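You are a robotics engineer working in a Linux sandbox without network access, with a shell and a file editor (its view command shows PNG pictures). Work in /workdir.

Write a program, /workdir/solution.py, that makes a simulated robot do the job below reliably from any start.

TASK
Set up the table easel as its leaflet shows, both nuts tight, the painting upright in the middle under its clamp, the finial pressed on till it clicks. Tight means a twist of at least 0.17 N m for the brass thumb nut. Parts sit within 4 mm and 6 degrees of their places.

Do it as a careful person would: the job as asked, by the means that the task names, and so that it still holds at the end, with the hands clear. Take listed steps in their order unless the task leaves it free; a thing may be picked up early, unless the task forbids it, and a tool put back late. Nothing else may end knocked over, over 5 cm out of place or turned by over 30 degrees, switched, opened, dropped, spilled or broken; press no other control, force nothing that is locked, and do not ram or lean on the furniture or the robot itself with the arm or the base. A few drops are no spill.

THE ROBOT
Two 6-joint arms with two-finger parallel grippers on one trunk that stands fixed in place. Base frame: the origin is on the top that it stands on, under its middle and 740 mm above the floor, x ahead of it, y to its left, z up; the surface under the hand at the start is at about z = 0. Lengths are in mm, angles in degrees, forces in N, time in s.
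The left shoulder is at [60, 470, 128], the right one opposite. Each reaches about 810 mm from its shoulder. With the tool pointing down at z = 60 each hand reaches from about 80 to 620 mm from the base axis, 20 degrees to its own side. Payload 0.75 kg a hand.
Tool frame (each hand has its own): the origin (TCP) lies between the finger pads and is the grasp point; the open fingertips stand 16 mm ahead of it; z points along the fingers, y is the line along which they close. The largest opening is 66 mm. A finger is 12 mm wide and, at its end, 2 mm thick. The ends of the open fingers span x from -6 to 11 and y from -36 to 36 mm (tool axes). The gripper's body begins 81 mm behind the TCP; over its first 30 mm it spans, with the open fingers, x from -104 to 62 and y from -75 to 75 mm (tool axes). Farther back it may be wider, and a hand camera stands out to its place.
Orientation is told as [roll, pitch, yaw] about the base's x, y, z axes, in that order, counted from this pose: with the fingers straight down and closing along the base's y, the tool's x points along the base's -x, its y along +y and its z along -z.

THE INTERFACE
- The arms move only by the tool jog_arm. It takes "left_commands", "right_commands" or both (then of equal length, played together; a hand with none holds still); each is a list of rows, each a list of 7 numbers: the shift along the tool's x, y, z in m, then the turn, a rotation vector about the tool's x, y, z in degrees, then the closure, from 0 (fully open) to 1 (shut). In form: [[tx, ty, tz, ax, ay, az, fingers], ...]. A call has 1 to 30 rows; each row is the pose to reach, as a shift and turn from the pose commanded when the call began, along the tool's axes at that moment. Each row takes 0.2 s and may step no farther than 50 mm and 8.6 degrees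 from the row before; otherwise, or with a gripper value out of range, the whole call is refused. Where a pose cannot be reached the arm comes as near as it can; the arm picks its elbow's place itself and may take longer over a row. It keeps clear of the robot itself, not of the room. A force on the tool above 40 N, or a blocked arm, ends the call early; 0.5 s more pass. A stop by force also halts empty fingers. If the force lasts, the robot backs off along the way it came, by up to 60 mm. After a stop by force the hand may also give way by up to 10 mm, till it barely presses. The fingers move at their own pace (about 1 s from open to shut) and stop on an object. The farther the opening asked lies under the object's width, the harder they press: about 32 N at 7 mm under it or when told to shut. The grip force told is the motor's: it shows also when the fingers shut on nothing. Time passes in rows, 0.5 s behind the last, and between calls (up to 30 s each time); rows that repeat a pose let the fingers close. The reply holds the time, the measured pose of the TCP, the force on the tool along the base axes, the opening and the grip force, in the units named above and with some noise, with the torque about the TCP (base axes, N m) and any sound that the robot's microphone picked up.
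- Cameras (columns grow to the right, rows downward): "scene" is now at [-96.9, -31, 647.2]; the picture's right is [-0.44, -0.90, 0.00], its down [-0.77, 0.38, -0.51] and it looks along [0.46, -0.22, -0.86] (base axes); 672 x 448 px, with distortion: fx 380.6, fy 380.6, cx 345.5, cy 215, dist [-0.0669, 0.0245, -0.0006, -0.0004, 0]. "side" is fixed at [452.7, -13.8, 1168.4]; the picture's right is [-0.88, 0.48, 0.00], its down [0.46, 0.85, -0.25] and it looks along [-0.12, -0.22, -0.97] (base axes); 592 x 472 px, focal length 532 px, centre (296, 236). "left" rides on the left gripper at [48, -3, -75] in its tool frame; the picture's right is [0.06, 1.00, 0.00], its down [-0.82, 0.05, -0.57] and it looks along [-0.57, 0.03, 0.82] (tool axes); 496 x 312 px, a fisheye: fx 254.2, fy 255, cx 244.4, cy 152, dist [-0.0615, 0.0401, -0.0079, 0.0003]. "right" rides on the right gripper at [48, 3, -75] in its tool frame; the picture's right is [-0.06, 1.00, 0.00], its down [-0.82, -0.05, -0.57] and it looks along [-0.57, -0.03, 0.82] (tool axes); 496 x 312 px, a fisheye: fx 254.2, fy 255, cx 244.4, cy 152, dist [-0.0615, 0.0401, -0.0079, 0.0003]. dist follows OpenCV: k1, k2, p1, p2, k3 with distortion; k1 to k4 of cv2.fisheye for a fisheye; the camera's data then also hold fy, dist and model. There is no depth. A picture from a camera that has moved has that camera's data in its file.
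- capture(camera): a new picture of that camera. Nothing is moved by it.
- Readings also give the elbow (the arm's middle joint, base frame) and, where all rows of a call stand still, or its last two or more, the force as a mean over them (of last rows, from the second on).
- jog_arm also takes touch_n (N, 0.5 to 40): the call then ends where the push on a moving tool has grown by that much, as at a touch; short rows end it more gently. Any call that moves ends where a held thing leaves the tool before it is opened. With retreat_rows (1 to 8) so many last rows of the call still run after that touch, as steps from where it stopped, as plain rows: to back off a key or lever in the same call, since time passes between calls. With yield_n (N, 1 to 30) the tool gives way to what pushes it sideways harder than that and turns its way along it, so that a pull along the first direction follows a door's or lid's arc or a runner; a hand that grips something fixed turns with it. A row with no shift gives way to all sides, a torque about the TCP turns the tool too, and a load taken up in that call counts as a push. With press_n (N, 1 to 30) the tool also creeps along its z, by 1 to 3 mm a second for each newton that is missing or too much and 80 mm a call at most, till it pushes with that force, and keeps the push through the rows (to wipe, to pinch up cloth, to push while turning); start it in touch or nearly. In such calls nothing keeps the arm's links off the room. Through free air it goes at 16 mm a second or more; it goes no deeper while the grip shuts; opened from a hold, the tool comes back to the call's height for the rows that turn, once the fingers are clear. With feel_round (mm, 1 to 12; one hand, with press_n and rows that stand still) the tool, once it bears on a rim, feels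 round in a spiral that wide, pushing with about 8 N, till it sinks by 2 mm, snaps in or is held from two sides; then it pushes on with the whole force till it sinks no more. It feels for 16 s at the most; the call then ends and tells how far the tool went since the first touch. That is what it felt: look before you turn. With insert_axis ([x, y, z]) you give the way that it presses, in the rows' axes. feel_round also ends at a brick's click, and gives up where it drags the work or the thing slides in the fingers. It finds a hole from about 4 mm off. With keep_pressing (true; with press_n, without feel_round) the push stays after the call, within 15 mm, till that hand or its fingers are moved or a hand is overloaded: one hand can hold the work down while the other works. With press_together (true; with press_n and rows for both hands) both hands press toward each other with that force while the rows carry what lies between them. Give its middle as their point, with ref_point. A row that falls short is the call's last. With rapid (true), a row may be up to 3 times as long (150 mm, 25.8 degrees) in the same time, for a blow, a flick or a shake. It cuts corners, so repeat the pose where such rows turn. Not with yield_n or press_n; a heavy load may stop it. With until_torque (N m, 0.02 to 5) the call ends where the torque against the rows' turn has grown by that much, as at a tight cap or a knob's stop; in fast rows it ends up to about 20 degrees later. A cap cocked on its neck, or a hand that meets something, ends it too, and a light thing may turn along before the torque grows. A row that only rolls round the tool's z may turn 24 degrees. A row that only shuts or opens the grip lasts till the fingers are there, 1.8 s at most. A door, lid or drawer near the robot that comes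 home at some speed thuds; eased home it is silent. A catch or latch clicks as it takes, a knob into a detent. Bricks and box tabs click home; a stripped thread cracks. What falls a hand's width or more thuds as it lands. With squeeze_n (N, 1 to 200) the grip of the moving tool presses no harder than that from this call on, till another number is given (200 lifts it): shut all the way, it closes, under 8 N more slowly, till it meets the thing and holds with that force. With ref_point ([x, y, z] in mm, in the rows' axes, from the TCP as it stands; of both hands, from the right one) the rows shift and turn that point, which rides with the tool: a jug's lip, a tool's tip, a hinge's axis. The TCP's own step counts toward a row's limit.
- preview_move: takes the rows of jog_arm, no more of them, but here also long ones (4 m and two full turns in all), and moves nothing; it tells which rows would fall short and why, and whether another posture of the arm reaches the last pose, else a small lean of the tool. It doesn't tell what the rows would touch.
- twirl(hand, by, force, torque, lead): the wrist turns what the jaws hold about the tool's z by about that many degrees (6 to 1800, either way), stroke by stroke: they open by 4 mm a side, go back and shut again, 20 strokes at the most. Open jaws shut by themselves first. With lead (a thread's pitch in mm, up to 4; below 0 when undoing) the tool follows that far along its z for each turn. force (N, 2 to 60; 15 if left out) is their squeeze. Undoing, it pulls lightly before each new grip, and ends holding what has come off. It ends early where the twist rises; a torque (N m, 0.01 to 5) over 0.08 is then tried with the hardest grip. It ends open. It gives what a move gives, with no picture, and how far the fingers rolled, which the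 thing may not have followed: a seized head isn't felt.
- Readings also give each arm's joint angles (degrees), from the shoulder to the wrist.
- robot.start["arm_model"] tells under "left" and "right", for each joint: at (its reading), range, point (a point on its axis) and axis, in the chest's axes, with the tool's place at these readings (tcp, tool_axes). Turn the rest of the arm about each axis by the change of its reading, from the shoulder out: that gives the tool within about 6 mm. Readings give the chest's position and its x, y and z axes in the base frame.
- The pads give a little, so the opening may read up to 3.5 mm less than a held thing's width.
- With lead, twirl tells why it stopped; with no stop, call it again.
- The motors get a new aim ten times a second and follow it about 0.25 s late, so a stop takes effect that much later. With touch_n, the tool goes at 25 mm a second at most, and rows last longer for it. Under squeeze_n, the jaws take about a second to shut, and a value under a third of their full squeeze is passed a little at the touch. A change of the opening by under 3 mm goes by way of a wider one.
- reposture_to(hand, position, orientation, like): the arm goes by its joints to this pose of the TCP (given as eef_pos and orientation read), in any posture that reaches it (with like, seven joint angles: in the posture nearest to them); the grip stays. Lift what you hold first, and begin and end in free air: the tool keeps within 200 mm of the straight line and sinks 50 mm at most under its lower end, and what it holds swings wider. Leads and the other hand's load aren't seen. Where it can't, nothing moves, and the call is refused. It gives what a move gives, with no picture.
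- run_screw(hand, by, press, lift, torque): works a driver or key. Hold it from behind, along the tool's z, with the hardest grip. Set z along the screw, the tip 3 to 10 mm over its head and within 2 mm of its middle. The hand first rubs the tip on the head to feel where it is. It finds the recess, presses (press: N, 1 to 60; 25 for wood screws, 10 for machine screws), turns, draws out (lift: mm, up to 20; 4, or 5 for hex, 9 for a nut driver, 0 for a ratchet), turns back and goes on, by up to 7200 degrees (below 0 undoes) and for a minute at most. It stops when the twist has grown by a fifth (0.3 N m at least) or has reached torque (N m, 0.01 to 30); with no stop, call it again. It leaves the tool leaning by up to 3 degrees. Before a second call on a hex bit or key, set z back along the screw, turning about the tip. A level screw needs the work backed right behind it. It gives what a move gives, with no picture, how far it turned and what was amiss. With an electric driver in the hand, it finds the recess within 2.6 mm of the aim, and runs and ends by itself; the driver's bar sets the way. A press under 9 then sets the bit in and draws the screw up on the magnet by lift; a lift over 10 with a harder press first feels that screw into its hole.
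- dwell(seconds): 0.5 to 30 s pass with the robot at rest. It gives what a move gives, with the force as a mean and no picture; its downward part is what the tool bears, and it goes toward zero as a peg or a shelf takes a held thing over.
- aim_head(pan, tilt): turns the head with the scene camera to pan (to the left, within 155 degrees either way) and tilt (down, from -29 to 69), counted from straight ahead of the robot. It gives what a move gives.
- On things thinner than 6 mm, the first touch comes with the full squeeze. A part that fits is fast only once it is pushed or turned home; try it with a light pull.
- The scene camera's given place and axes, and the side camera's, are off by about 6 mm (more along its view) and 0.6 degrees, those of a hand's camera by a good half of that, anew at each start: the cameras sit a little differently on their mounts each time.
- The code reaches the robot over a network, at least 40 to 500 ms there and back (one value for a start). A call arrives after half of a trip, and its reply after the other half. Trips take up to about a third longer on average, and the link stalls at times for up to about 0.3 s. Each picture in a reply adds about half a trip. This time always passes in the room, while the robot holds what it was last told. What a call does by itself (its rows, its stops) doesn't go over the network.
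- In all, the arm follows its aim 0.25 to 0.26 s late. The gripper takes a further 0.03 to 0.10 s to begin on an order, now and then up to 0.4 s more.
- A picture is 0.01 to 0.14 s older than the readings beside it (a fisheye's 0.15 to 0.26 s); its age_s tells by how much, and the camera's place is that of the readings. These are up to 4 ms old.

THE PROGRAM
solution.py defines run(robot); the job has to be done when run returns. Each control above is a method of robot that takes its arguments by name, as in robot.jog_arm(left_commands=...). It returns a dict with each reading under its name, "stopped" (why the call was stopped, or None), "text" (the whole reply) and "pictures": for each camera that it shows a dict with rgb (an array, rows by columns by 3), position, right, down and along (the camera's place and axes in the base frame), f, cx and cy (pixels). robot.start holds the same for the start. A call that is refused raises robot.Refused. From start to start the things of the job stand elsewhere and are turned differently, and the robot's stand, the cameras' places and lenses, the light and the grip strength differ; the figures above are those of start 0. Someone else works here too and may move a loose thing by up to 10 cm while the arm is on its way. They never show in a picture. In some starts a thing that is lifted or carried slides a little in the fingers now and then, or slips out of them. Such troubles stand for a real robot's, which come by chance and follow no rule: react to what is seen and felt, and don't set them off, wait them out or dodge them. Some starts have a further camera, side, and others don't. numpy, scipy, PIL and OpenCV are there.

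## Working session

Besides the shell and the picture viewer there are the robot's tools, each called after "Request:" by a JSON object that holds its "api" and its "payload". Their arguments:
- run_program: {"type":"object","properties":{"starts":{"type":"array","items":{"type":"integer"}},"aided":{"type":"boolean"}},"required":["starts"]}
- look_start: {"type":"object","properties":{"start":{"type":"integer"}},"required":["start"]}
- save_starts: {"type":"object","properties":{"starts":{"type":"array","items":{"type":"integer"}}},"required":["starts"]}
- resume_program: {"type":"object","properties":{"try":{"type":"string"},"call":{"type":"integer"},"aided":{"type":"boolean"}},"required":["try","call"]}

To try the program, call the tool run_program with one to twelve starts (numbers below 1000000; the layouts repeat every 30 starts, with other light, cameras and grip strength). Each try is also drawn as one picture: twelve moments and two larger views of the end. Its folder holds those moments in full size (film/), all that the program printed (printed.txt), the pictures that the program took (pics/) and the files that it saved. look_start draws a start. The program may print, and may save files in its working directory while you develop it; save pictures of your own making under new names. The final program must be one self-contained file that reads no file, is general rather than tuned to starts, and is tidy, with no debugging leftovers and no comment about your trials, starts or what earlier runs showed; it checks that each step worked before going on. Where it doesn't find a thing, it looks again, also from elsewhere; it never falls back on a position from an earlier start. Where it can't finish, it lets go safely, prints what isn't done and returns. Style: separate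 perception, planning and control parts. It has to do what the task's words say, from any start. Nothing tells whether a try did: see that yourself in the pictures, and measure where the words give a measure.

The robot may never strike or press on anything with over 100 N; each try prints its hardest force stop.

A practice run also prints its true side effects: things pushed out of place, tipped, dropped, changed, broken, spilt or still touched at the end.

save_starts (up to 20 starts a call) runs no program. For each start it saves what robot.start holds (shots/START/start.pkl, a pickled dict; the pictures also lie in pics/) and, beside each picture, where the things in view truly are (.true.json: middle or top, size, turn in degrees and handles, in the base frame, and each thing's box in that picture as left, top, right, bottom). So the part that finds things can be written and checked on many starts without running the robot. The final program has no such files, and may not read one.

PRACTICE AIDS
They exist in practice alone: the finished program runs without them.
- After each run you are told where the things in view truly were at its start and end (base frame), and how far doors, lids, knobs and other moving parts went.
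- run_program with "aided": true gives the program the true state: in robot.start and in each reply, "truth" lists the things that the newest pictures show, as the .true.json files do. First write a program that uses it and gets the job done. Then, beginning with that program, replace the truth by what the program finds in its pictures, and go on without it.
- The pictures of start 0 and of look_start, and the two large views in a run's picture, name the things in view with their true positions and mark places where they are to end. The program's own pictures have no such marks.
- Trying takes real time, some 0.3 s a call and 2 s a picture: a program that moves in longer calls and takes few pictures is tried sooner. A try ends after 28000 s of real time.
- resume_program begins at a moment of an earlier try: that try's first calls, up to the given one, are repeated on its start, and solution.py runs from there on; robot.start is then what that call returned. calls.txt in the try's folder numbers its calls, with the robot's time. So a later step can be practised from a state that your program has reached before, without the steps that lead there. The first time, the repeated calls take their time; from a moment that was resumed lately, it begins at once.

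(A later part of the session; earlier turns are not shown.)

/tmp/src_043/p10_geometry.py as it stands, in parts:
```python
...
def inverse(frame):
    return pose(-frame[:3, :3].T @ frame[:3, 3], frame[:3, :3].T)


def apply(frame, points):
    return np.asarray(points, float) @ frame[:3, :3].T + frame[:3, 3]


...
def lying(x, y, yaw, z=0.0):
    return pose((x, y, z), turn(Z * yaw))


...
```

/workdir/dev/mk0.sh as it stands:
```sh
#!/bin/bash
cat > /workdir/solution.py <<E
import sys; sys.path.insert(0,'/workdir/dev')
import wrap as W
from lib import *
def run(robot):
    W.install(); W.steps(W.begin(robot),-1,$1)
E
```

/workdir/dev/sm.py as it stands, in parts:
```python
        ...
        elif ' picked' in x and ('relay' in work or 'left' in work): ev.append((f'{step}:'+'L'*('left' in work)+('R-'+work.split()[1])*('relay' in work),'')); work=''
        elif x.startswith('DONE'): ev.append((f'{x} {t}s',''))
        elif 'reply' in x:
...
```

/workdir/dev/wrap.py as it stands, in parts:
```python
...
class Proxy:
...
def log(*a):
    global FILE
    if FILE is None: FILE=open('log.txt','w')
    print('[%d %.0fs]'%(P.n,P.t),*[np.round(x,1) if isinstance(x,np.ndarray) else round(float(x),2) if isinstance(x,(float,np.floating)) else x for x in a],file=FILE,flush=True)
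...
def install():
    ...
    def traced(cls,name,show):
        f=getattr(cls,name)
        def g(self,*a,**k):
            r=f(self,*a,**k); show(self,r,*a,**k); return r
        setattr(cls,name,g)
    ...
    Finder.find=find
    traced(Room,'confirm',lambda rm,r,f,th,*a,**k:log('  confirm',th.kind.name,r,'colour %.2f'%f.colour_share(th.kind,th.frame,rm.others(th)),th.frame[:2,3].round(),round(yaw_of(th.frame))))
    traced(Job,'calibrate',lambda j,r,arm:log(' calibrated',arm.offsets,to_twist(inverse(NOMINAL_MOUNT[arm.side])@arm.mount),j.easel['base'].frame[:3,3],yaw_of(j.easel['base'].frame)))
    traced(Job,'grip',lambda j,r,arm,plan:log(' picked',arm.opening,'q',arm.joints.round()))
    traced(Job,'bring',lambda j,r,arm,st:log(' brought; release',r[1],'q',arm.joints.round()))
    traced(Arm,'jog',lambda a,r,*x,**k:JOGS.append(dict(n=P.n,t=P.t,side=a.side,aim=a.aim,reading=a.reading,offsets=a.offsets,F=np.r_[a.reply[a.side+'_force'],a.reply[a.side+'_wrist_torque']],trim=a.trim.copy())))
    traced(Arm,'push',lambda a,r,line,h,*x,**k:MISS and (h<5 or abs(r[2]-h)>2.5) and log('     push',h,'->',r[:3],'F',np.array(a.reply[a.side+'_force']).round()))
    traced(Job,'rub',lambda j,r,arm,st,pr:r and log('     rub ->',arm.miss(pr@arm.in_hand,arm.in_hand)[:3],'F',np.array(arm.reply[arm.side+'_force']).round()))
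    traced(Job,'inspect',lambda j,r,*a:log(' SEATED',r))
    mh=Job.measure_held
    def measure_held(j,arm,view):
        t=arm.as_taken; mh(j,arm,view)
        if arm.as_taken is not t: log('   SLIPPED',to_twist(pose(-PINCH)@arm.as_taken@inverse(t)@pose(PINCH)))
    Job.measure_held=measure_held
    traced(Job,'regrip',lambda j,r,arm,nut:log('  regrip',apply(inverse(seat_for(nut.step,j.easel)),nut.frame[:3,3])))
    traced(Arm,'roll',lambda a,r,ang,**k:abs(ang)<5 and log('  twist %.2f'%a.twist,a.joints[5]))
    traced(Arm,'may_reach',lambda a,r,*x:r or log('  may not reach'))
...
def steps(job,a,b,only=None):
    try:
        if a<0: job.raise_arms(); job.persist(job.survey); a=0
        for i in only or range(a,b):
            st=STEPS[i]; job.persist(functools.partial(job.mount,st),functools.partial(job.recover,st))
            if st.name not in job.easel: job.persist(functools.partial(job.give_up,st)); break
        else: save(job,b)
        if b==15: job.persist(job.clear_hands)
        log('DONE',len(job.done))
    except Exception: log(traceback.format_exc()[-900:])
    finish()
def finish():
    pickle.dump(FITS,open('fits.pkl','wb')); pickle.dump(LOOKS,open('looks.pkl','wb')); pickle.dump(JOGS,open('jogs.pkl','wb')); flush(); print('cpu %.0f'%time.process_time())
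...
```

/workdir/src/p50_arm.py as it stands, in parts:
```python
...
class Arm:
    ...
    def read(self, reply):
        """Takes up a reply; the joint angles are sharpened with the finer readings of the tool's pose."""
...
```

```bash
cd /workdir && python3 - <<'EOF'
s=open('dev/wrap.py').read()
s=s.replace("traced(Job,'inspect',lambda j,r,*a:log(' SEATED',r))","traced(Job,'inspect',lambda j,r,*a:log(' SEATED',r[0],r[1],r[2]))")
s=s.replace("""        log('DONE',len(job.done))
""","""        log('DONE',len(job.done))
        if P.truth: audit(job)
""")
s=s.replace("def finish():","""def audit(job):
    from truth import NAMES
    P.aim_head(pan=-28,tilt=58); P.capture(camera='scene'); T=P.truth
    b=next(t for t in T if t['name']=='easel base'); B=lying(*b['centre'][:2],b['yaw']); out=[]
    for st in STEPS:
        if st.name not in job.easel: continue
        want=apply(st.place,st.kind.shape.centre)
        es=[(apply(inverse(B),t['centre'])-want,t) for t in T if t['name'] in NAMES and NAMES[t['name']].shape is st.kind.shape]
        if not es: out.append(st.name+' unseen'); continue
        e,t=min(es,key=lambda e:np.linalg.norm(e[0]))
        if np.linalg.norm(e)>2 or st.kind is PAINTING: out.append('%s %s'%(st.name,e.round(1).tolist()))
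    log('AUDIT',*out)
def finish():""")
open('dev/wrap.py','w').write(s)
s=open('dev/sm.py').read()
s=s.replace("        elif x.startswith('DONE')","        elif x.startswith('AUDIT'): ev.append((x,''))\n        elif x.startswith('DONE')")
open('dev/sm.py','w').write(s)
EOF
dev/mk0.sh 15; cat solution.py; rm -rf /tmp/src_047; cp -r src /tmp/src_047
```

```text
import sys; sys.path.insert(0,'/workdir/dev')
import wrap as W
from lib import *
def run(robot):
    W.install(); W.steps(W.begin(robot),-1,15)
```

Request:
{"api": "run_program", "payload": {"starts": [121,124,125,129,138,139,146,147], "aided": true}}

```text
start 121: the program ran to its end; ended at 1669 s after 941 calls; force stops 0; side effects: ez red is still touched; picture: runs/047_start121/film.png
truly, at the start (base frame, mm): easel base middle [242.0, -230.0, 28.0], turned -90.0 degrees; easel post middle [336.0, -410.0, 84.0], turned -84.0 degrees; square collar middle [392.0, -129.0, 11.0], turned -105.0 degrees; easel post middle [390.0, -405.0, 84.0], turned -84.0 degrees; square collar middle [375.0, -31.0, 11.0], turned -89.0 degrees; canvas ledge middle [181.0, 13.0, 8.0], turned -99.0 degrees; head rail middle [308.0, 8.0, 7.0], turned -89.0 degrees; easel mast middle [445.0, -399.0, 106.0], turned -84.0 degrees; tulip painting middle [454.0, -27.0, 83.0], turned -107.0 degrees; canvas clamp middle [376.0, 73.0, 10.0], turned -113.0 degrees; water dipper middle [398.0, -504.0, 19.0], turned -84.0 degrees; short round brush middle [241.0, -420.0, 70.0], turned -84.0 degrees; short round brush middle [286.0, -415.0, 70.0], turned -84.0 degrees; brass thumb nut middle [294.0, -526.0, 7.0], turned -27.0 degrees; brass thumb nut middle [175.0, -471.0, 7.0], turned 9.0 degrees; wooden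 finial middle [348.0, -482.0, 11.0], turned 0.0 degrees
truly, at the end (base frame, mm): easel base middle [242.0, -229.0, 28.0], turned -90.0 degrees; easel post middle [274.0, -180.0, 105.0], turned -1.0 degrees; square collar middle [267.0, -279.0, 63.0], turned -90.0 degrees; easel post middle [274.0, -279.0, 105.0], turned -91.0 degrees; square collar middle [267.0, -179.0, 63.0], turned -91.0 degrees; canvas ledge middle [259.0, -229.0, 83.0], turned -90.0 degrees; head rail middle [285.0, -230.0, 162.0], turned -90.0 degrees; easel mast middle [288.0, -229.0, 177.0], turned 90.0 degrees; tulip painting middle [264.0, -231.0, 161.0], turned -90.0 degrees; canvas clamp middle [288.0, -229.0, 237.0], turned -90.0 degrees; water dipper middle [190.0, -154.0, 31.0], turned 74.0 degrees; short round brush middle [368.0, -477.0, 333.0], turned -95.0 degrees; short round brush middle [285.0, -417.0, 70.0], turned -84.0 degrees; brass thumb nut middle [287.0, -180.0, 176.0], turned -13.0 degrees; brass thumb nut middle [287.0, -279.0, 176.0], turned 83.0 degrees; wooden finial middle [307.0, -229.0, 276.0], turned -53.0 degrees
cpu 372

start 124: the program ran to its end; ended at 1091 s after 629 calls; force stops 0; side effects: none; picture: runs/047_start124/film.png
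truly, at the start (base frame, mm): easel base middle [297.0, -220.0, 28.0], turned -80.0 degrees; easel post middle [325.0, -415.0, 84.0], turned -92.0 degrees; square collar middle [439.0, -135.0, 11.0], turned -114.0 degrees; easel post middle [380.0, -417.0, 84.0], turned -92.0 degrees; square collar middle [380.0, 22.0, 11.0], turned -56.0 degrees; canvas ledge middle [117.0, -40.0, 8.0], turned -78.0 degrees; head rail middle [316.0, 19.0, 7.0], turned -100.0 degrees; easel mast middle [435.0, -419.0, 106.0], turned -92.0 degrees; tulip painting middle [512.0, 2.0, 83.0], turned -111.0 degrees; canvas clamp middle [392.0, 115.0, 10.0], turned -111.0 degrees; water dipper middle [451.0, -490.0, 19.0], turned -74.0 degrees; short round brush middle [230.0, -411.0, 70.0], turned -92.0 degrees; short round brush middle [275.0, -413.0, 70.0], turned -92.0 degrees; brass thumb nut middle [148.0, -346.0, 7.0], turned 31.0 degrees; brass thumb nut middle [284.0, -521.0, 7.0], turned 4.0 degrees; wooden finial middle [359.0, -487.0, 11.0], turned -27.0 degrees
truly, at the end (base frame, mm): easel base middle [297.0, -220.0, 28.0], turned -80.0 degrees; easel post middle [320.0, -166.0, 105.0], turned -82.0 degrees; square collar middle [329.0, -266.0, 63.0], turned -80.0 degrees; easel post middle [337.0, -264.0, 105.0], turned -81.0 degrees; square collar middle [313.0, -167.0, 63.0], turned -81.0 degrees; canvas ledge middle [314.0, -218.0, 83.0], turned -80.0 degrees; head rail middle [339.0, -213.0, 162.0], turned -80.0 degrees; easel mast middle [342.0, -213.0, 177.0], turned 100.0 degrees; tulip painting middle [318.0, -215.0, 161.0], turned -80.0 degrees; canvas clamp middle [342.0, -214.0, 237.0], turned -80.0 degrees; water dipper middle [233.0, -155.0, 31.0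], turned -43.0 degrees; short round brush middle [249.0, -298.0, 70.0], turned -65.0 degrees; short round brush middle [277.0, -321.0, 70.0], turned 40.0 degrees; brass thumb nut middle [349.0, -262.0, 176.0], turned -133.0 degrees; brass thumb nut middle [333.0, -164.0, 176.0], turned 19.0 degrees; wooden finial middle [361.0, -211.0, 276.0], turned -70.0 degrees
cpu 192

start 125: the program ran to its end; ended at 1470 s after 709 calls; force stops 0; side effects: none; picture: runs/047_start125/film.png
truly, at the start (base frame, mm): easel base middle [249.0, -228.0, 28.0], turned -84.0 degrees; easel post middle [321.0, -411.0, 84.0], turned -93.0 degrees; square collar middle [355.0, -51.0, 11.0], turned -87.0 degrees; easel post middle [376.0, -414.0, 84.0], turned -93.0 degrees; square collar middle [371.0, 11.0, 11.0], turned -80.0 degrees; canvas ledge middle [164.0, 32.0, 8.0], turned -100.0 degrees; head rail middle [277.0, 11.0, 7.0], turned -105.0 degrees; easel mast middle [431.0, -416.0, 106.0], turned -93.0 degrees; tulip painting middle [455.0, -15.0, 83.0], turned -102.0 degrees; canvas clamp middle [379.0, 107.0, 10.0], turned -99.0 degrees; water dipper middle [319.0, -545.0, 19.0], turned -116.0 degrees; short round brush middle [227.0, -407.0, 70.0], turned -93.0 degrees; short round brush middle [272.0, -409.0, 70.0], turned -93.0 degrees; brass thumb nut middle [181.0, -477.0, 7.0], turned 7.0 degrees; brass thumb nut middle [232.0, -492.0, 7.0], turned -14.0 degrees; wooden finial middle [275.0, -489.0, 11.0], turned -3.0 degrees
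truly, at the end (base frame, mm): easel base middle [249.0, -228.0, 28.0], turned -84.0 degrees; easel post middle [276.0, -175.0, 105.0], turned 5.0 degrees; square collar middle [269.0, -175.0, 63.0], turned -85.0 degrees; easel post middle [286.0, -274.0, 105.0], turned -85.0 degrees; square collar middle [279.0, -275.0, 63.0], turned 6.0 degrees; canvas ledge middle [266.0, -226.0, 83.0], turned -84.0 degrees; head rail middle [292.0, -223.0, 162.0], turned -84.0 degrees; easel mast middle [295.0, -223.0, 177.0], turned 96.0 degrees; tulip painting middle [271.0, -225.0, 161.0], turned -84.0 degrees; canvas clamp middle [295.0, -223.0, 237.0], turned -84.0 degrees; water dipper middle [189.0, -157.0, 31.0], turned 17.0 degrees; short round brush middle [196.0, -302.0, 70.0], turned 72.0 degrees; short round brush middle [222.0, -327.0, 70.0], turned 133.0 degrees; brass thumb nut middle [299.0, -273.0, 176.0], turned -103.0 degrees; brass thumb nut middle [289.0, -173.0, 176.0], turned 16.0 degrees; wooden finial middle [314.0, -220.0, 276.0], turned -41.0 degrees
cpu 371

start 129: the program ran to its end; ended at 1256 s after 637 calls; force stops 0; side effects: none; picture: runs/047_start129/film.png
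truly, at the start (base frame, mm): easel base middle [339.0, -219.0, 28.0], turned -89.0 degrees; easel post middle [276.0, -395.0, 84.0], turned -93.0 degrees; square collar middle [496.0, -164.0, 11.0], turned -87.0 degrees; easel post middle [331.0, -398.0, 84.0], turned -93.0 degrees; square collar middle [412.0, -24.0, 11.0], turned -77.0 degrees; canvas ledge middle [210.0, 1.0, 8.0], turned -104.0 degrees; head rail middle [303.0, -1.0, 7.0], turned -91.0 degrees; easel mast middle [386.0, -401.0, 106.0], turned -93.0 degrees; tulip painting middle [519.0, 30.0, 83.0], turned -112.0 degrees; canvas clamp middle [358.0, 113.0, 10.0], turned -67.0 degrees; water dipper middle [463.0, -405.0, 19.0], turned -63.0 degrees; short round brush middle [181.0, -389.0, 70.0], turned -93.0 degrees; short round brush middle [226.0, -392.0, 70.0], turned -93.0 degrees; brass thumb nut middle [242.0, -529.0, 7.0], turned 15.0 degrees; brass thumb nut middle [182.0, -501.0, 7.0], turned 12.0 degrees; wooden finial middle [435.0, -466.0, 11.0], turned -8.0 degrees
truly, at the end (base frame, mm): easel base middle [339.0, -219.0, 28.0], turned -89.0 degrees; easel post middle [371.0, -168.0, 105.0], turned 90.0 degrees; square collar middle [365.0, -268.0, 63.0], turned -179.0 degrees; easel post middle [373.0, -268.0, 105.0], turned -90.0 degrees; square collar middle [363.0, -168.0, 63.0], turned -89.0 degrees; canvas ledge middle [357.0, -218.0, 83.0], turned -89.0 degrees; head rail middle [383.0, -218.0, 162.0], turned -89.0 degrees; easel mast middle [386.0, -218.0, 177.0], turned -89.0 degrees; tulip painting middle [362.0, -220.0, 161.0], turned -89.0 degrees; canvas clamp middle [386.0, -218.0, 237.0], turned -89.0 degrees; water dipper middle [285.0, -144.0, 31.0],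 turned -17.0 degrees; short round brush middle [280.0, -288.0, 70.0], turned 47.0 degrees; short round brush middle [305.0, -316.0, 70.0], turned 74.0 degrees; brass thumb nut middle [384.0, -168.0, 176.0], turned -41.0 degrees; brass thumb nut middle [386.0, -268.0, 176.0], turned 132.0 degrees; wooden finial middle [405.0, -217.0, 276.0], turned -45.0 degrees
cpu 195

start 138: the program ran to its end; ended at 1753 s after 952 calls; force stops 0; side effects: none; picture: runs/047_start138/film.png
truly, at the start (base frame, mm): easel base middle [329.0, -213.0, 28.0], turned -92.0 degrees; easel post middle [302.0, -410.0, 84.0], turned -89.0 degrees; square collar middle [465.0, -83.0, 11.0], turned -66.0 degrees; easel post middle [357.0, -409.0, 84.0], turned -89.0 degrees; square collar middle [416.0, 20.0, 11.0], turned -62.0 degrees; canvas ledge middle [188.0, 0.0, 8.0], turned -99.0 degrees; head rail middle [287.0, 3.0, 7.0], turned -88.0 degrees; easel mast middle [412.0, -408.0, 106.0], turned -89.0 degrees; tulip painting middle [566.0, -22.0, 83.0], turned -61.0 degrees; canvas clamp middle [437.0, 107.0, 10.0], turned -55.0 degrees; water dipper middle [387.0, -545.0, 19.0], turned -119.0 degrees; short round brush middle [207.0, -411.0, 70.0], turned -89.0 degrees; short round brush middle [252.0, -410.0, 70.0], turned -89.0 degrees; brass thumb nut middle [189.0, -489.0, 7.0], turned -15.0 degrees; brass thumb nut middle [235.0, -506.0, 7.0], turned 25.0 degrees; wooden finial middle [435.0, -481.0, 11.0], turned -23.0 degrees
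truly, at the end (base frame, mm): easel base middle [329.0, -214.0, 28.0], turned -92.0 degrees; easel post middle [364.0, -165.0, 105.0], turned 178.0 degrees; square collar middle [352.0, -264.0, 63.0], turned -92.0 degrees; easel post middle [360.0, -264.0, 105.0], turned -92.0 degrees; square collar middle [356.0, -165.0, 63.0], turned -92.0 degrees; canvas ledge middle [347.0, -214.0, 83.0], turned -92.0 degrees; head rail middle [373.0, -215.0, 162.0], turned -92.0 degrees; easel mast middle [376.0, -216.0, 177.0], turned -92.0 degrees; tulip painting middle [352.0, -215.0, 161.0], turned -92.0 degrees; canvas clamp middle [377.0, -216.0, 236.0], turned -92.0 degrees; water dipper middle [279.0, -137.0, 31.0], turned -99.0 degrees; short round brush middle [267.0, -280.0, 70.0], turned -62.0 degrees; short round brush middle [290.0, -308.0, 70.0], turned 65.0 degrees; brass thumb nut middle [377.0, -165.0, 176.0], turned -99.0 degrees; brass thumb nut middle [374.0, -265.0, 176.0], turned -169.0 degrees; wooden finial middle [396.0, -217.0, 275.0], turned -10.0 degrees
cpu 298

start 139: the program ran to its end; ended at 1501 s after 795 calls; force stops 0; side effects: none; picture: runs/047_start139/film.png
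truly, at the start (base frame, mm): easel base middle [317.0, -223.0, 28.0], turned -95.0 degrees; easel post middle [348.0, -405.0, 84.0], turned -84.0 degrees; square collar middle [464.0, -84.0, 11.0], turned -93.0 degrees; easel post middle [403.0, -399.0, 84.0], turned -84.0 degrees; square collar middle [369.0, 13.0, 11.0], turned -94.0 degrees; canvas ledge middle [194.0, 27.0, 8.0], turned -94.0 degrees; head rail middle [318.0, -13.0, 7.0], turned -86.0 degrees; easel mast middle [457.0, -393.0, 106.0], turned -84.0 degrees; tulip painting middle [496.0, 48.0, 83.0], turned -67.0 degrees; canvas clamp middle [380.0, 97.0, 10.0], turned -102.0 degrees; water dipper middle [462.0, -491.0, 19.0], turned -64.0 degrees; short round brush middle [254.0, -415.0, 70.0], turned -84.0 degrees; short round brush middle [298.0, -410.0, 70.0], turned -84.0 degrees; brass thumb nut middle [135.0, -360.0, 7.0], turned -14.0 degrees; brass thumb nut middle [176.0, -445.0, 7.0], turned 4.0 degrees; wooden finial middle [252.0, -532.0, 11.0], turned 6.0 degrees
truly, at the end (base frame, mm): easel base middle [317.0, -223.0, 28.0], turned -95.0 degrees; easel post middle [345.0, -275.0, 105.0], turned 174.0 degrees; square collar middle [337.0, -275.0, 63.0], turned -96.0 degrees; easel post middle [354.0, -176.0, 105.0], turned -7.0 degrees; square collar middle [346.0, -175.0, 63.0], turned -96.0 degrees; canvas ledge middle [334.0, -224.0, 83.0], turned -95.0 degrees; head rail middle [360.0, -227.0, 162.0], turned -95.0 degrees; easel mast middle [363.0, -227.0, 177.0], turned 85.0 degrees; tulip painting middle [339.0, -224.0, 161.0], turned -95.0 degrees; canvas clamp middle [363.0, -228.0, 237.0], turned -95.0 degrees; water dipper middle [272.0, -143.0, 31.0], turned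 95.0 degrees; short round brush middle [251.0, -285.0, 70.0], turned -20.0 degrees; short round brush middle [272.0, -315.0, 70.0], turned 144.0 degrees; brass thumb nut middle [367.0, -177.0, 176.0], turned 165.0 degrees; brass thumb nut middle [357.0, -277.0, 176.0], turned -107.0 degrees; wooden finial middle [381.0, -230.0, 276.0], turned -90.0 degrees
cpu 262

start 146: the program ran to its end; ended at 1420 s after 732 calls; force stops 0; side effects: none; picture: runs/047_start146/film.png
truly, at the start (base frame, mm): easel base middle [329.0, -222.0, 28.0], turned -85.0 degrees; easel post middle [357.0, -397.0, 84.0], turned -93.0 degrees; square collar middle [482.0, -154.0, 11.0], turned -72.0 degrees; easel post middle [412.0, -400.0, 84.0], turned -93.0 degrees; square collar middle [374.0, 25.0, 11.0], turned -88.0 degrees; canvas ledge middle [219.0, 32.0, 8.0], turned -67.0 degrees; head rail middle [317.0, 11.0, 7.0], turned -96.0 degrees; easel mast middle [467.0, -403.0, 106.0], turned -93.0 degrees; tulip painting middle [457.0, -7.0, 83.0], turned -91.0 degrees; canvas clamp middle [386.0, 109.0, 10.0], turned -75.0 degrees; water dipper middle [414.0, -525.0, 19.0], turned -90.0 degrees; short round brush middle [262.0, -392.0, 70.0], turned -93.0 degrees; short round brush middle [307.0, -395.0, 70.0], turned -93.0 degrees; brass thumb nut middle [194.0, -373.0, 7.0], turned -10.0 degrees; brass thumb nut middle [171.0, -421.0, 7.0], turned 3.0 degrees; wooden finial middle [437.0, -463.0, 11.0], turned 2.0 degrees
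truly, at the end (base frame, mm): easel base middle [329.0, -222.0, 28.0], turned -85.0 degrees; easel post middle [357.0, -169.0, 105.0], turned 95.0 degrees; square collar middle [359.0, -269.0, 63.0], turned 5.0 degrees; easel post middle [366.0, -268.0, 105.0], turned -85.0 degrees; square collar middle [349.0, -169.0, 63.0], turned -85.0 degrees; canvas ledge middle [347.0, -220.0, 83.0], turned -85.0 degrees; head rail middle [373.0, -218.0, 162.0], turned -85.0 degrees; easel mast middle [376.0, -217.0, 177.0], turned 95.0 degrees; tulip painting middle [352.0, -221.0, 161.0], turned -85.0 degrees; canvas clamp middle [376.0, -217.0, 236.0], turned -85.0 degrees; water dipper middle [270.0, -151.0, 31.0], turned -33.0 degrees; short round brush middle [275.0, -295.0, 70.0], turned -3.0 degrees; short round brush middle [302.0, -320.0, 70.0], turned 28.0 degrees; brass thumb nut middle [370.0, -168.0, 176.0], turned 153.0 degrees; brass thumb nut middle [380.0, -267.0, 176.0], turned -143.0 degrees; wooden finial middle [395.0, -215.0, 275.0], turned -44.0 degrees
cpu 257

start 147: the program ran to its end; ended at 1256 s after 731 calls; force stops 0; side effects: none; picture: runs/047_start147/film.png
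truly, at the start (base frame, mm): easel base middle [261.0, -221.0, 28.0], turned -73.0 degrees; easel post middle [312.0, -411.0, 84.0], turned -86.0 degrees; square collar middle [415.0, -77.0, 11.0], turned -105.0 degrees; easel post middle [367.0, -408.0, 84.0], turned -86.0 degrees; square collar middle [400.0, 16.0, 11.0], turned -84.0 degrees; canvas ledge middle [221.0, 32.0, 8.0], turned -115.0 degrees; head rail middle [321.0, 2.0, 7.0], turned -92.0 degrees; easel mast middle [422.0, -404.0, 106.0], turned -86.0 degrees; tulip painting middle [497.0, -21.0, 83.0], turned -65.0 degrees; canvas clamp middle [379.0, 95.0, 10.0], turned -95.0 degrees; water dipper middle [413.0, -503.0, 19.0], turned -84.0 degrees; short round brush middle [217.0, -418.0, 70.0], turned -86.0 degrees; short round brush middle [262.0, -415.0, 70.0], turned -86.0 degrees; brass thumb nut middle [201.0, -526.0, 7.0], turned -3.0 degrees; brass thumb nut middle [303.0, -503.0, 7.0], turned -8.0 degrees; wooden finial middle [360.0, -527.0, 11.0], turned 23.0 degrees
truly, at the end (base frame, mm): easel base middle [262.0, -221.0, 28.0], turned -73.0 degrees; easel post middle [278.0, -164.0, 105.0], turned 105.0 degrees; square collar middle [300.0, -262.0, 63.0], turned -73.0 degrees; easel post middle [307.0, -260.0, 105.0], turned -74.0 degrees; square collar middle [271.0, -166.0, 63.0], turned -74.0 degrees; canvas ledge middle [278.0, -216.0, 83.0], turned -73.0 degrees; head rail middle [302.0, -209.0, 162.0], turned -73.0 degrees; easel mast middle [305.0, -208.0, 177.0], turned -73.0 degrees; tulip painting middle [282.0, -215.0, 161.0], turned -73.0 degrees; canvas clamp middle [305.0, -209.0, 237.0], turned -73.0 degrees; water dipper middle [189.0, -165.0, 31.0], turned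 90.0 degrees; short round brush middle [223.0, -304.0, 70.0], turned 107.0 degrees; short round brush middle [255.0, -324.0, 70.0], turned 159.0 degrees; brass thumb nut middle [319.0, -256.0, 176.0], turned 107.0 degrees; brass thumb nut middle [290.0, -160.0, 176.0], turned 2.0 degrees; wooden finial middle [323.0, -203.0, 276.0], turned 28.0 degrees
cpu 239
```

```bash
cd /workdir; python3 dev/sm.py 047 | cut -c1-1100
```

```text
121 wall -656.0 11.0; 1:high2.36; 7:R-red; 7:R-nut; 10:LR-clamp; 13:slip@669x7; 13:RED BRUSH DOESN'T GO IN@772; 13:RED BRUSH CAN'T BE SEATED AS IT IS HELD@774x13; 13:RED BRUSH HAS SLID IN FINGERS INSTEAD OF GOI@899; 13:RED BRUSH DOESN'T COME DOWN ON TABLE@926; DONE 13 1668s; AUDIT painting [2.0, 2.1, -0.1] clamp [0.0, 2.4, -0.7] finial [0.0, 3.0, -0.2]; 13:pecks37
124 3:slip@147; 7:high7.24; DONE 15 1089s; AUDIT painting [-1.3, 1.6, -0.1] clamp [1.9, 1.8, -0.7] finial [2.3, 2.6, -0.2]
125 rough [finial] wall -651.0 8.0; 7: right hand out of reach, approached as fa@306x7; 7:FINGERS DIDN'T GET DOWN TO NUT@313; 7:R-red; 7:slip@341; 7:NO FREE WAY WAS FOUND@366x3; 7:high7.2; 7:ARM FELL SHORT@458x3; 10:LR-clamp; DONE 15 1468s; AUDIT painting [-0.7, 2.3, -0.1] clamp [-0.2, 2.7, -0.7] finial [-1.2, 3.4, -0.2]
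129 7:high5.98; 13:RED BRUSH ISN'T WHERE IT WAS SEEN@578; DONE 15 1255s; AUDIT head rail [-0.2, 2.1, -0.3] mast [-0.2, 2.5, -0.1] painting [1.4, 3.1, -0.1] clamp [-0.2, 3.5, -0.7] finial [-0.8, 4.0, -0.2]
138 rough [stand] wall -650.0 8.0; 5:pecks5; 6:NUT ISN'T WHERE IT WAS SEEN@249; 6:high5.96; 7:high7.72; 8:MAST DOESN'T GO IN@620; 8:pecks32; 9:L; 10:LR-clamp; 11:pecks7; 14:slip@927; 14:BLUE BRUSH WASN'T SEEN IN FINGERS@930; DONE 15 1752s; AUDIT head rail [-0.5, 2.1, -0.3] right nut [-0.6, 2.4, -0.1] mast [0.4, 2.5, -0.1] painting [0.2, 3.1, -0.1] clamp [0.3, 4.5, -1.7] finial [0.7, 5.0, -1.2]
139 rough [leaflet] wall -653.0 8.0; 5:slip@229x3; 5:pecks18; 6:high6.98; 7:R-red; 7:high7.27; 9:LR-painting; 13:pecks4; DONE 15 1500s; AUDIT painting [-0.9, 2.1, -0.1] clamp [1.0, 2.7, -0.7] finial [1.4, 2.3, -0.2]
146 rough [head rail] wall -655.0 8.0; 5:pecks5; 6:high6.45; 7:R-red; 7:slip@379; 7:high7.07; 9:FINGERS DIDN'T GET DOWN TO PAINTING@510; 10:LR-clamp; 10:CLAMP ISN'T WHERE IT WAS SEEN@589; DONE 15 1418s; AUDIT head rail [-0.1, 2.2, -0.3] right nut [-0.7, 2.5, -0.1] mast [-0.9, 2.7, -0.1] painting [1.0, 3.1, -0.1] clamp [-0.9, 3.7, -1.7] finial [-1.2, 4.3, -1.2]
147 rough [head rail] wall -656.0 8.0; 7:high5.5; 8:slip@415; 8:pecks13; 9:L; 10:LR-clamp; 14:slip@724; DONE 15 1255s; AUDIT painting [0.1, 1.0, -0.1]
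```

View /workdir/runs/047_start138/film.png

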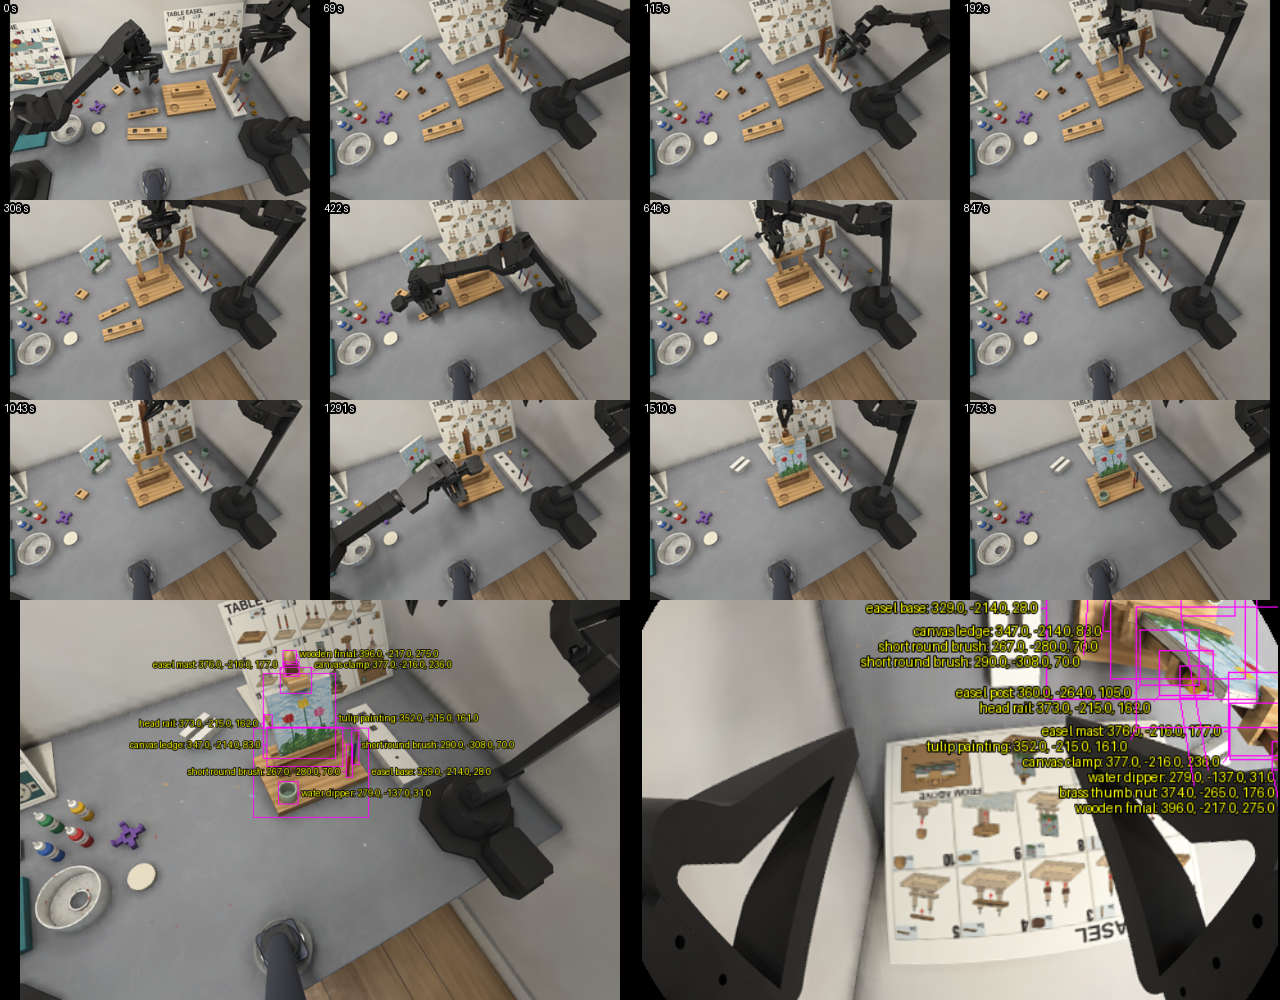

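```bash
cd /workdir && grep -h -A400 "STEP 9" runs/047_start1*/log.txt | awk '/STEP 9/{f=1} /STEP 10/{f=0} f&&/SEATED/' | cut -c1-60; grep -n -A75 "STEP 13" runs/047_start121/log.txt | cut -d- -f2- | cut -c1-150
```

```text
[497 965s]  SEATED -4.35 1.95 -0.85
[512 990s]  SEATED 1.34 2.17 -1.01
[483 838s]  SEATED -1.35 1.81 -0.51
[540 1130s]  SEATED -1.6 2.41 -0.61
[476 941s]  SEATED -2.3 2.31 -0.72
[492 970s]  SEATED 0.77 2.36 -0.87
[743 1369s]  SEATED 0.08 3.03 -0.85
[630 1196s]  SEATED -3.2 2.26 -0.17
[645 1224s]  SEATED -1.65 2.23 -0.36
[537 1043s]  SEATED -2.75 2.69 -1.15
[551 1067s]  SEATED 1.37 2.24 -0.57
[542 934s]  SEATED 2.74 0.94 -0.31
[561 960s]  SEATED 3.58 1.26 -1.64
[579 985s]  SEATED 1.17 1.22 -1.49
544:[628 1200s] STEP 13 red brush
[628 1200s]  work red brush [ 378. -400.    6.] right cost 3.68 tilt 40 w 7.6 open 25.6 
[631 1210s]    fit red brush 0.94/64 [-1.   1.9 -0.5  0.9  0.7  0.2]
[631 1210s]   confirm red brush True colour 0.30 [ 378. -402.] 142
[631 1210s]  work red brush [ 378. -402.    6.] right cost 2.13 tilt 40 w 7.6 open 25.6 
[633 1213s]    fit red brush 0.81/46 [-0.5  0.4 -0.3  0.4  0.2  0.2]
[633 1213s]   confirm red brush True colour 0.16 [ 378. -403.] 142
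[637 1219s]  picked 6.7 q [ 20.   9. 110.  -3.  77.  42.]
[642 1234s]    fit red brush 0.79/76 [-0.9  0.6 -0.1  0.2  0.3  0. ]
[642 1234s]    fit red brush 0.81/79 [-4.7 -2.1 -1.2 -1.1  2.2  0. ]
[642 1234s]    fit red brush 0.86/83 [-4.5 -1.9  2.2 -1.5  2.7  0. ]
[642 1234s]    fit base 0.98/61 [-0.2  0.6 -0.2 -0.   0.  -0.1]
[643 1237s]  brought; release 0.0 q [ 88.  -6. 131. -28.  85. -37.]
[647 1242s]      push -4.0 -> [1.8 1.9 0.5] F [-1. -2. 16.]
[648 1243s]      push 4.0 -> [-0.4 -0.4  4.8] F [ 0. -1. -2.]
[649 1243s]    fit red brush 0.79/77 [-4.1 -1.  -0.3 -1.1  2.5  0. ]
[649 1243s]    fit red brush 0.82/79 [ 1.   0.7  1.4 -0.1  0.  -0. ]
[649 1243s]    fit red brush 0.86/78 [-4.7 -2.9  3.3 -2.5  3.5 -0. ]
[649 1243s]    fit base 0.94/87 [-0.1  0.2 -0.  -0.  -0.   0.1]
[653 1249s]      push -4.0 -> [2.2 2.3 0.2] F [-1. -2. 15.]
[654 1250s]      push 4.0 -> [-1.1  0.7  4.3] F [-0.  1. -2.]
[655 1250s]    fit red brush 0.83/78 [-3.  -1.3  0.4 -1.6  2.6  0. ]
[655 1250s]    fit red brush 0.87/80 [ 3.   1.5  1.1  0.4 -0.9 -0. ]
[655 1250s]    fit red brush 0.84/77 [-3.7 -2.7  2.6 -2.3  3.3 -0. ]
[655 1250s]    fit base 0.87/111 [ 0.   0.  -0.2 -0.  -0.  -0. ]
[657 1254s]      push -4.0 -> [2.  2.1 0.7] F [-2. -2. 15.]
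[658 1255s]      push 4.0 -> [-0.6 -0.1  3.9] F [ 1.  0. -2.]
[659 1255s]    fit red brush 0.82/77 [-4.8 -1.9  0.6 -2.2  4.2  0. ]
[659 1255s]    fit red brush 0.93/89 [0.4 1.3 1.3 0.5 0.3 0. ]
[659 1255s]    fit red brush 0.86/83 [-5.1 -1.8  3.1 -1.7  4.1  0.1]
[659 1255s]    fit base 0.94/104 [-0.3 -0.3  0.2 -0.   0.   0. ]
[662 1260s]      push -4.0 -> [3.6 2.2 0.4] F [-2. -2. 15.]
[663 1261s]      push 4.0 -> [ 0.2 -0.8  4.4] F [ 1.  0. -2.]
[664 1261s]    fit red brush 0.88/85 [-6.3 -2.6  0.9 -2.9  5.7  0. ]
[664 1261s]    fit red brush 0.91/87 [1.  1.4 0.4 0.3 0.4 0. ]
[664 1261s]    fit red brush 0.90/88 [ 0.4  0.7  4.7 -0.4  1.3  0. ]
[664 1261s]    fit base 0.90/96 [ 0.1 -0.2  0.  -0.  -0.  -0. ]
[667 1266s]      push -4.0 -> [4.2 2.3 0.3] F [-2. -2. 15.]
[668 1267s]      push 4.0 -> [-0.   0.8  4.5] F [-0.  2. -1.]
[669 1267s]    fit red brush 0.58/58 [-7.8 -3.2  0.5 -3.1  6.5  0. ]
[669 1267s]    fit red brush 0.86/90 [-0.1  0.9  0.7  0.   1.1  0. ]
[669 1267s]    fit red brush 0.90/87 [-0.1  0.7  5.2 -0.6  1.9  0.1]
[669 1267s]    SLIPPED [ 1.7 -1.   3.6 -0.2 -8.3 -0.2]
[669 1267s]    fit base 0.92/97 [ 0.1  0.5  0.3  0.  -0.  -0. ]
[672 1272s]      push -4.0 -> [ 2.4  1.5 -1.5] F [-0. -1. 11.]
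[673 1273s]      push 4.0 -> [0.2 0.3 5.3] F [ 1. -2. -2.]
[674 1273s]    fit red brush 0.87/104 [-0.4  0.3  0.3  0.1  0.6  0. ]
[674 1273s]    fit red brush 0.87/104 [-0.2  0.5  0.3  0.1  0.5  0.1]
[674 1273s]    fit red brush 0.73/73 [-1.8 -1.1  3.1 -1.2  2.1  0.1]
[674 1273s]    fit base 0.84/88 [-0.2 -0.   0.1 -0.   0.   0. ]
[676 1277s]      push -4.0 -> [ 2.   1.6 -1.2] F [-0. -3. 13.]
[677 1278s]      push 4.0 -> [-1.4  0.5  4.2] F [ 0.  2. -2.]
[678 1278s]    fit red brush 0.83/100 [-1.8 -0.3  0.4 -0.4  1.7  0. ]
[678 1278s]    fit red brush 0.89/101 [-1.2 -0.5  0.8 -0.3  0.8 -0. ]
[678 1278s]    fit red brush 0.57/67 [ 0.8  0.7  1.7  0.3 -0.3  0. ]
[678 1278s]    fit base 0.81/83 [ 0.2 -0.1 -0.  -0.  -0.  -0. ]
[680 1282s]      push -4.0 -> [ 3.8  1.9 -0.9] F [-1. -1. 14.]
[681 1283s]      push 4.0 -> [-0.8  0.3  4.3] F [ 1.  0. -3.]
[682 1283s]    fit red brush 0.88/105 [-4.1 -1.3  0.6 -1.3  3.7  0. ]
[682 1283s]    fit red brush 0.85/102 [-1.7 -0.7  1.  -0.5  1.4 -0. ]
[682 1283s]    fit red brush 0.66/71 [ 0.6  0.8 -0.8  1.2 -1.5 -0.1]
[682 1283s]    fit base 0.84/81 [-0.3  0.1  0.1  0.   0.   0. ]
[685 1288s]      push -4.0 -> [ 2.3  0.9 -0.8] F [ 0. -2. 11.]
[686 1289s]      push 4.0 -> [-2.4  0.5  4.5] F [-0.  1. -2.]
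[687 1289s]    fit red brush 0.86/103 [-5.1 -1.7  0.7 -1.7  4.8 -0. ]
[687 1289s]    fit red brush 0.83/105 [-1.1 -0.4  0.7 -0.2  0.8 -0. ]
[687 1289s]    fit red brush 0.75/82 [ 0.1  0.3 -1.9  1.3 -1.8 -0.2]
[687 1289s]    fit base 0.81/80 [-0.  -0.3 -0.1 -0.  -0.   0. ]
[690 1294s]      push -4.0 -> [ 3.   1.3 -0.9] F [-1. -2. 11.]
[691 1295s]      push 4.0 -> [-0.7  0.1  4.2] F [-1.  1. -2.]
[692 1295s]    fit red brush 0.91/110 [-6.9 -2.5  0.8 -2.3  6.3 -0. ]
[692 1295s]    fit red brush 0.85/109 [-1.9 -0.9  0.3 -0.6  1.5 -0. ]
[692 1295s]    fit red brush 0.74/80 [-0.1  0.2 -1.2  1.  -1.3 -0.1]
[692 1295s]    fit base 0.80/78 [ 0.2  0.2 -0.   0.  -0.   0. ]
[696 1301s]      push -4.0 -> [ 2.   1.2 -0.9] F [-1. -1. 11.]
[697 1302s]      push 4.0 -> [-0.6  0.2  3. ] F [-1.  0. -3.]
```

```bash
cd /workdir && cat dev/dx.py | head -20; python3 dev/dx.py 2 0.65 047_start121:642 047_start121:655 047_start121:664 047_start121:692
```

```text
import pickle,cv2,sys,glob,numpy as np
# dx.py cols scale RUN:n[:x,y,w,h] ...   (pN = plain picture)
cols=int(sys.argv[1]); k=float(sys.argv[2]); ims=[]
for a in sys.argv[3:]:
    r,n,*c=a.split(':'); run=glob.glob(f'/workdir/runs/{r}*')[0]
    if n[0]=='p':
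        pic=next(f['pic'] for f in pickle.load(open(run+'/fits.pkl','rb'))+pickle.load(open(run+'/looks.pkl','rb')) if f['n']==int(n[1:])); im=np.asarray(pic['rgb'])[:,:,::-1]
        im=cv2.resize(im[::-1,::-1] if pic.get('model')=='fisheye' else im,None,fx=2,fy=2,interpolation=cv2.INTER_CUBIC)
    elif n[0]=='f': im=cv2.imread(f'{run}/film.png') if n=='f' else cv2.imread(sorted(glob.glob(f'{run}/film/*'))[int(n[1:])])
    else: im=cv2.imread(f'{run}/dbg_{int(n):03d}.jpg')
    if c: x,y,w,h=map(int,c[0].split(',')); im=im[y:y+h,x:x+w]
    im=cv2.resize(im,None,fx=k,fy=k,interpolation=cv2.INTER_CUBIC if k>1 else cv2.INTER_AREA) if not ims else cv2.resize(im,ims[0].shape[1::-1],interpolation=cv2.INTER_CUBIC if im.shape[0]<ims[0].shape[0] else cv2.INTER_AREA)
    cv2.putText(im,r[-3:]+':'+n,(5,18),0,0.6,(0,0,255),2); ims.append(im)
ims+=[ims[0]*0]*(-len(ims)%cols)
cv2.imwrite('/workdir/v/a.png',np.vstack([np.hstack(ims[i:i+cols]) for i in range(0,len(ims),cols)]))
```

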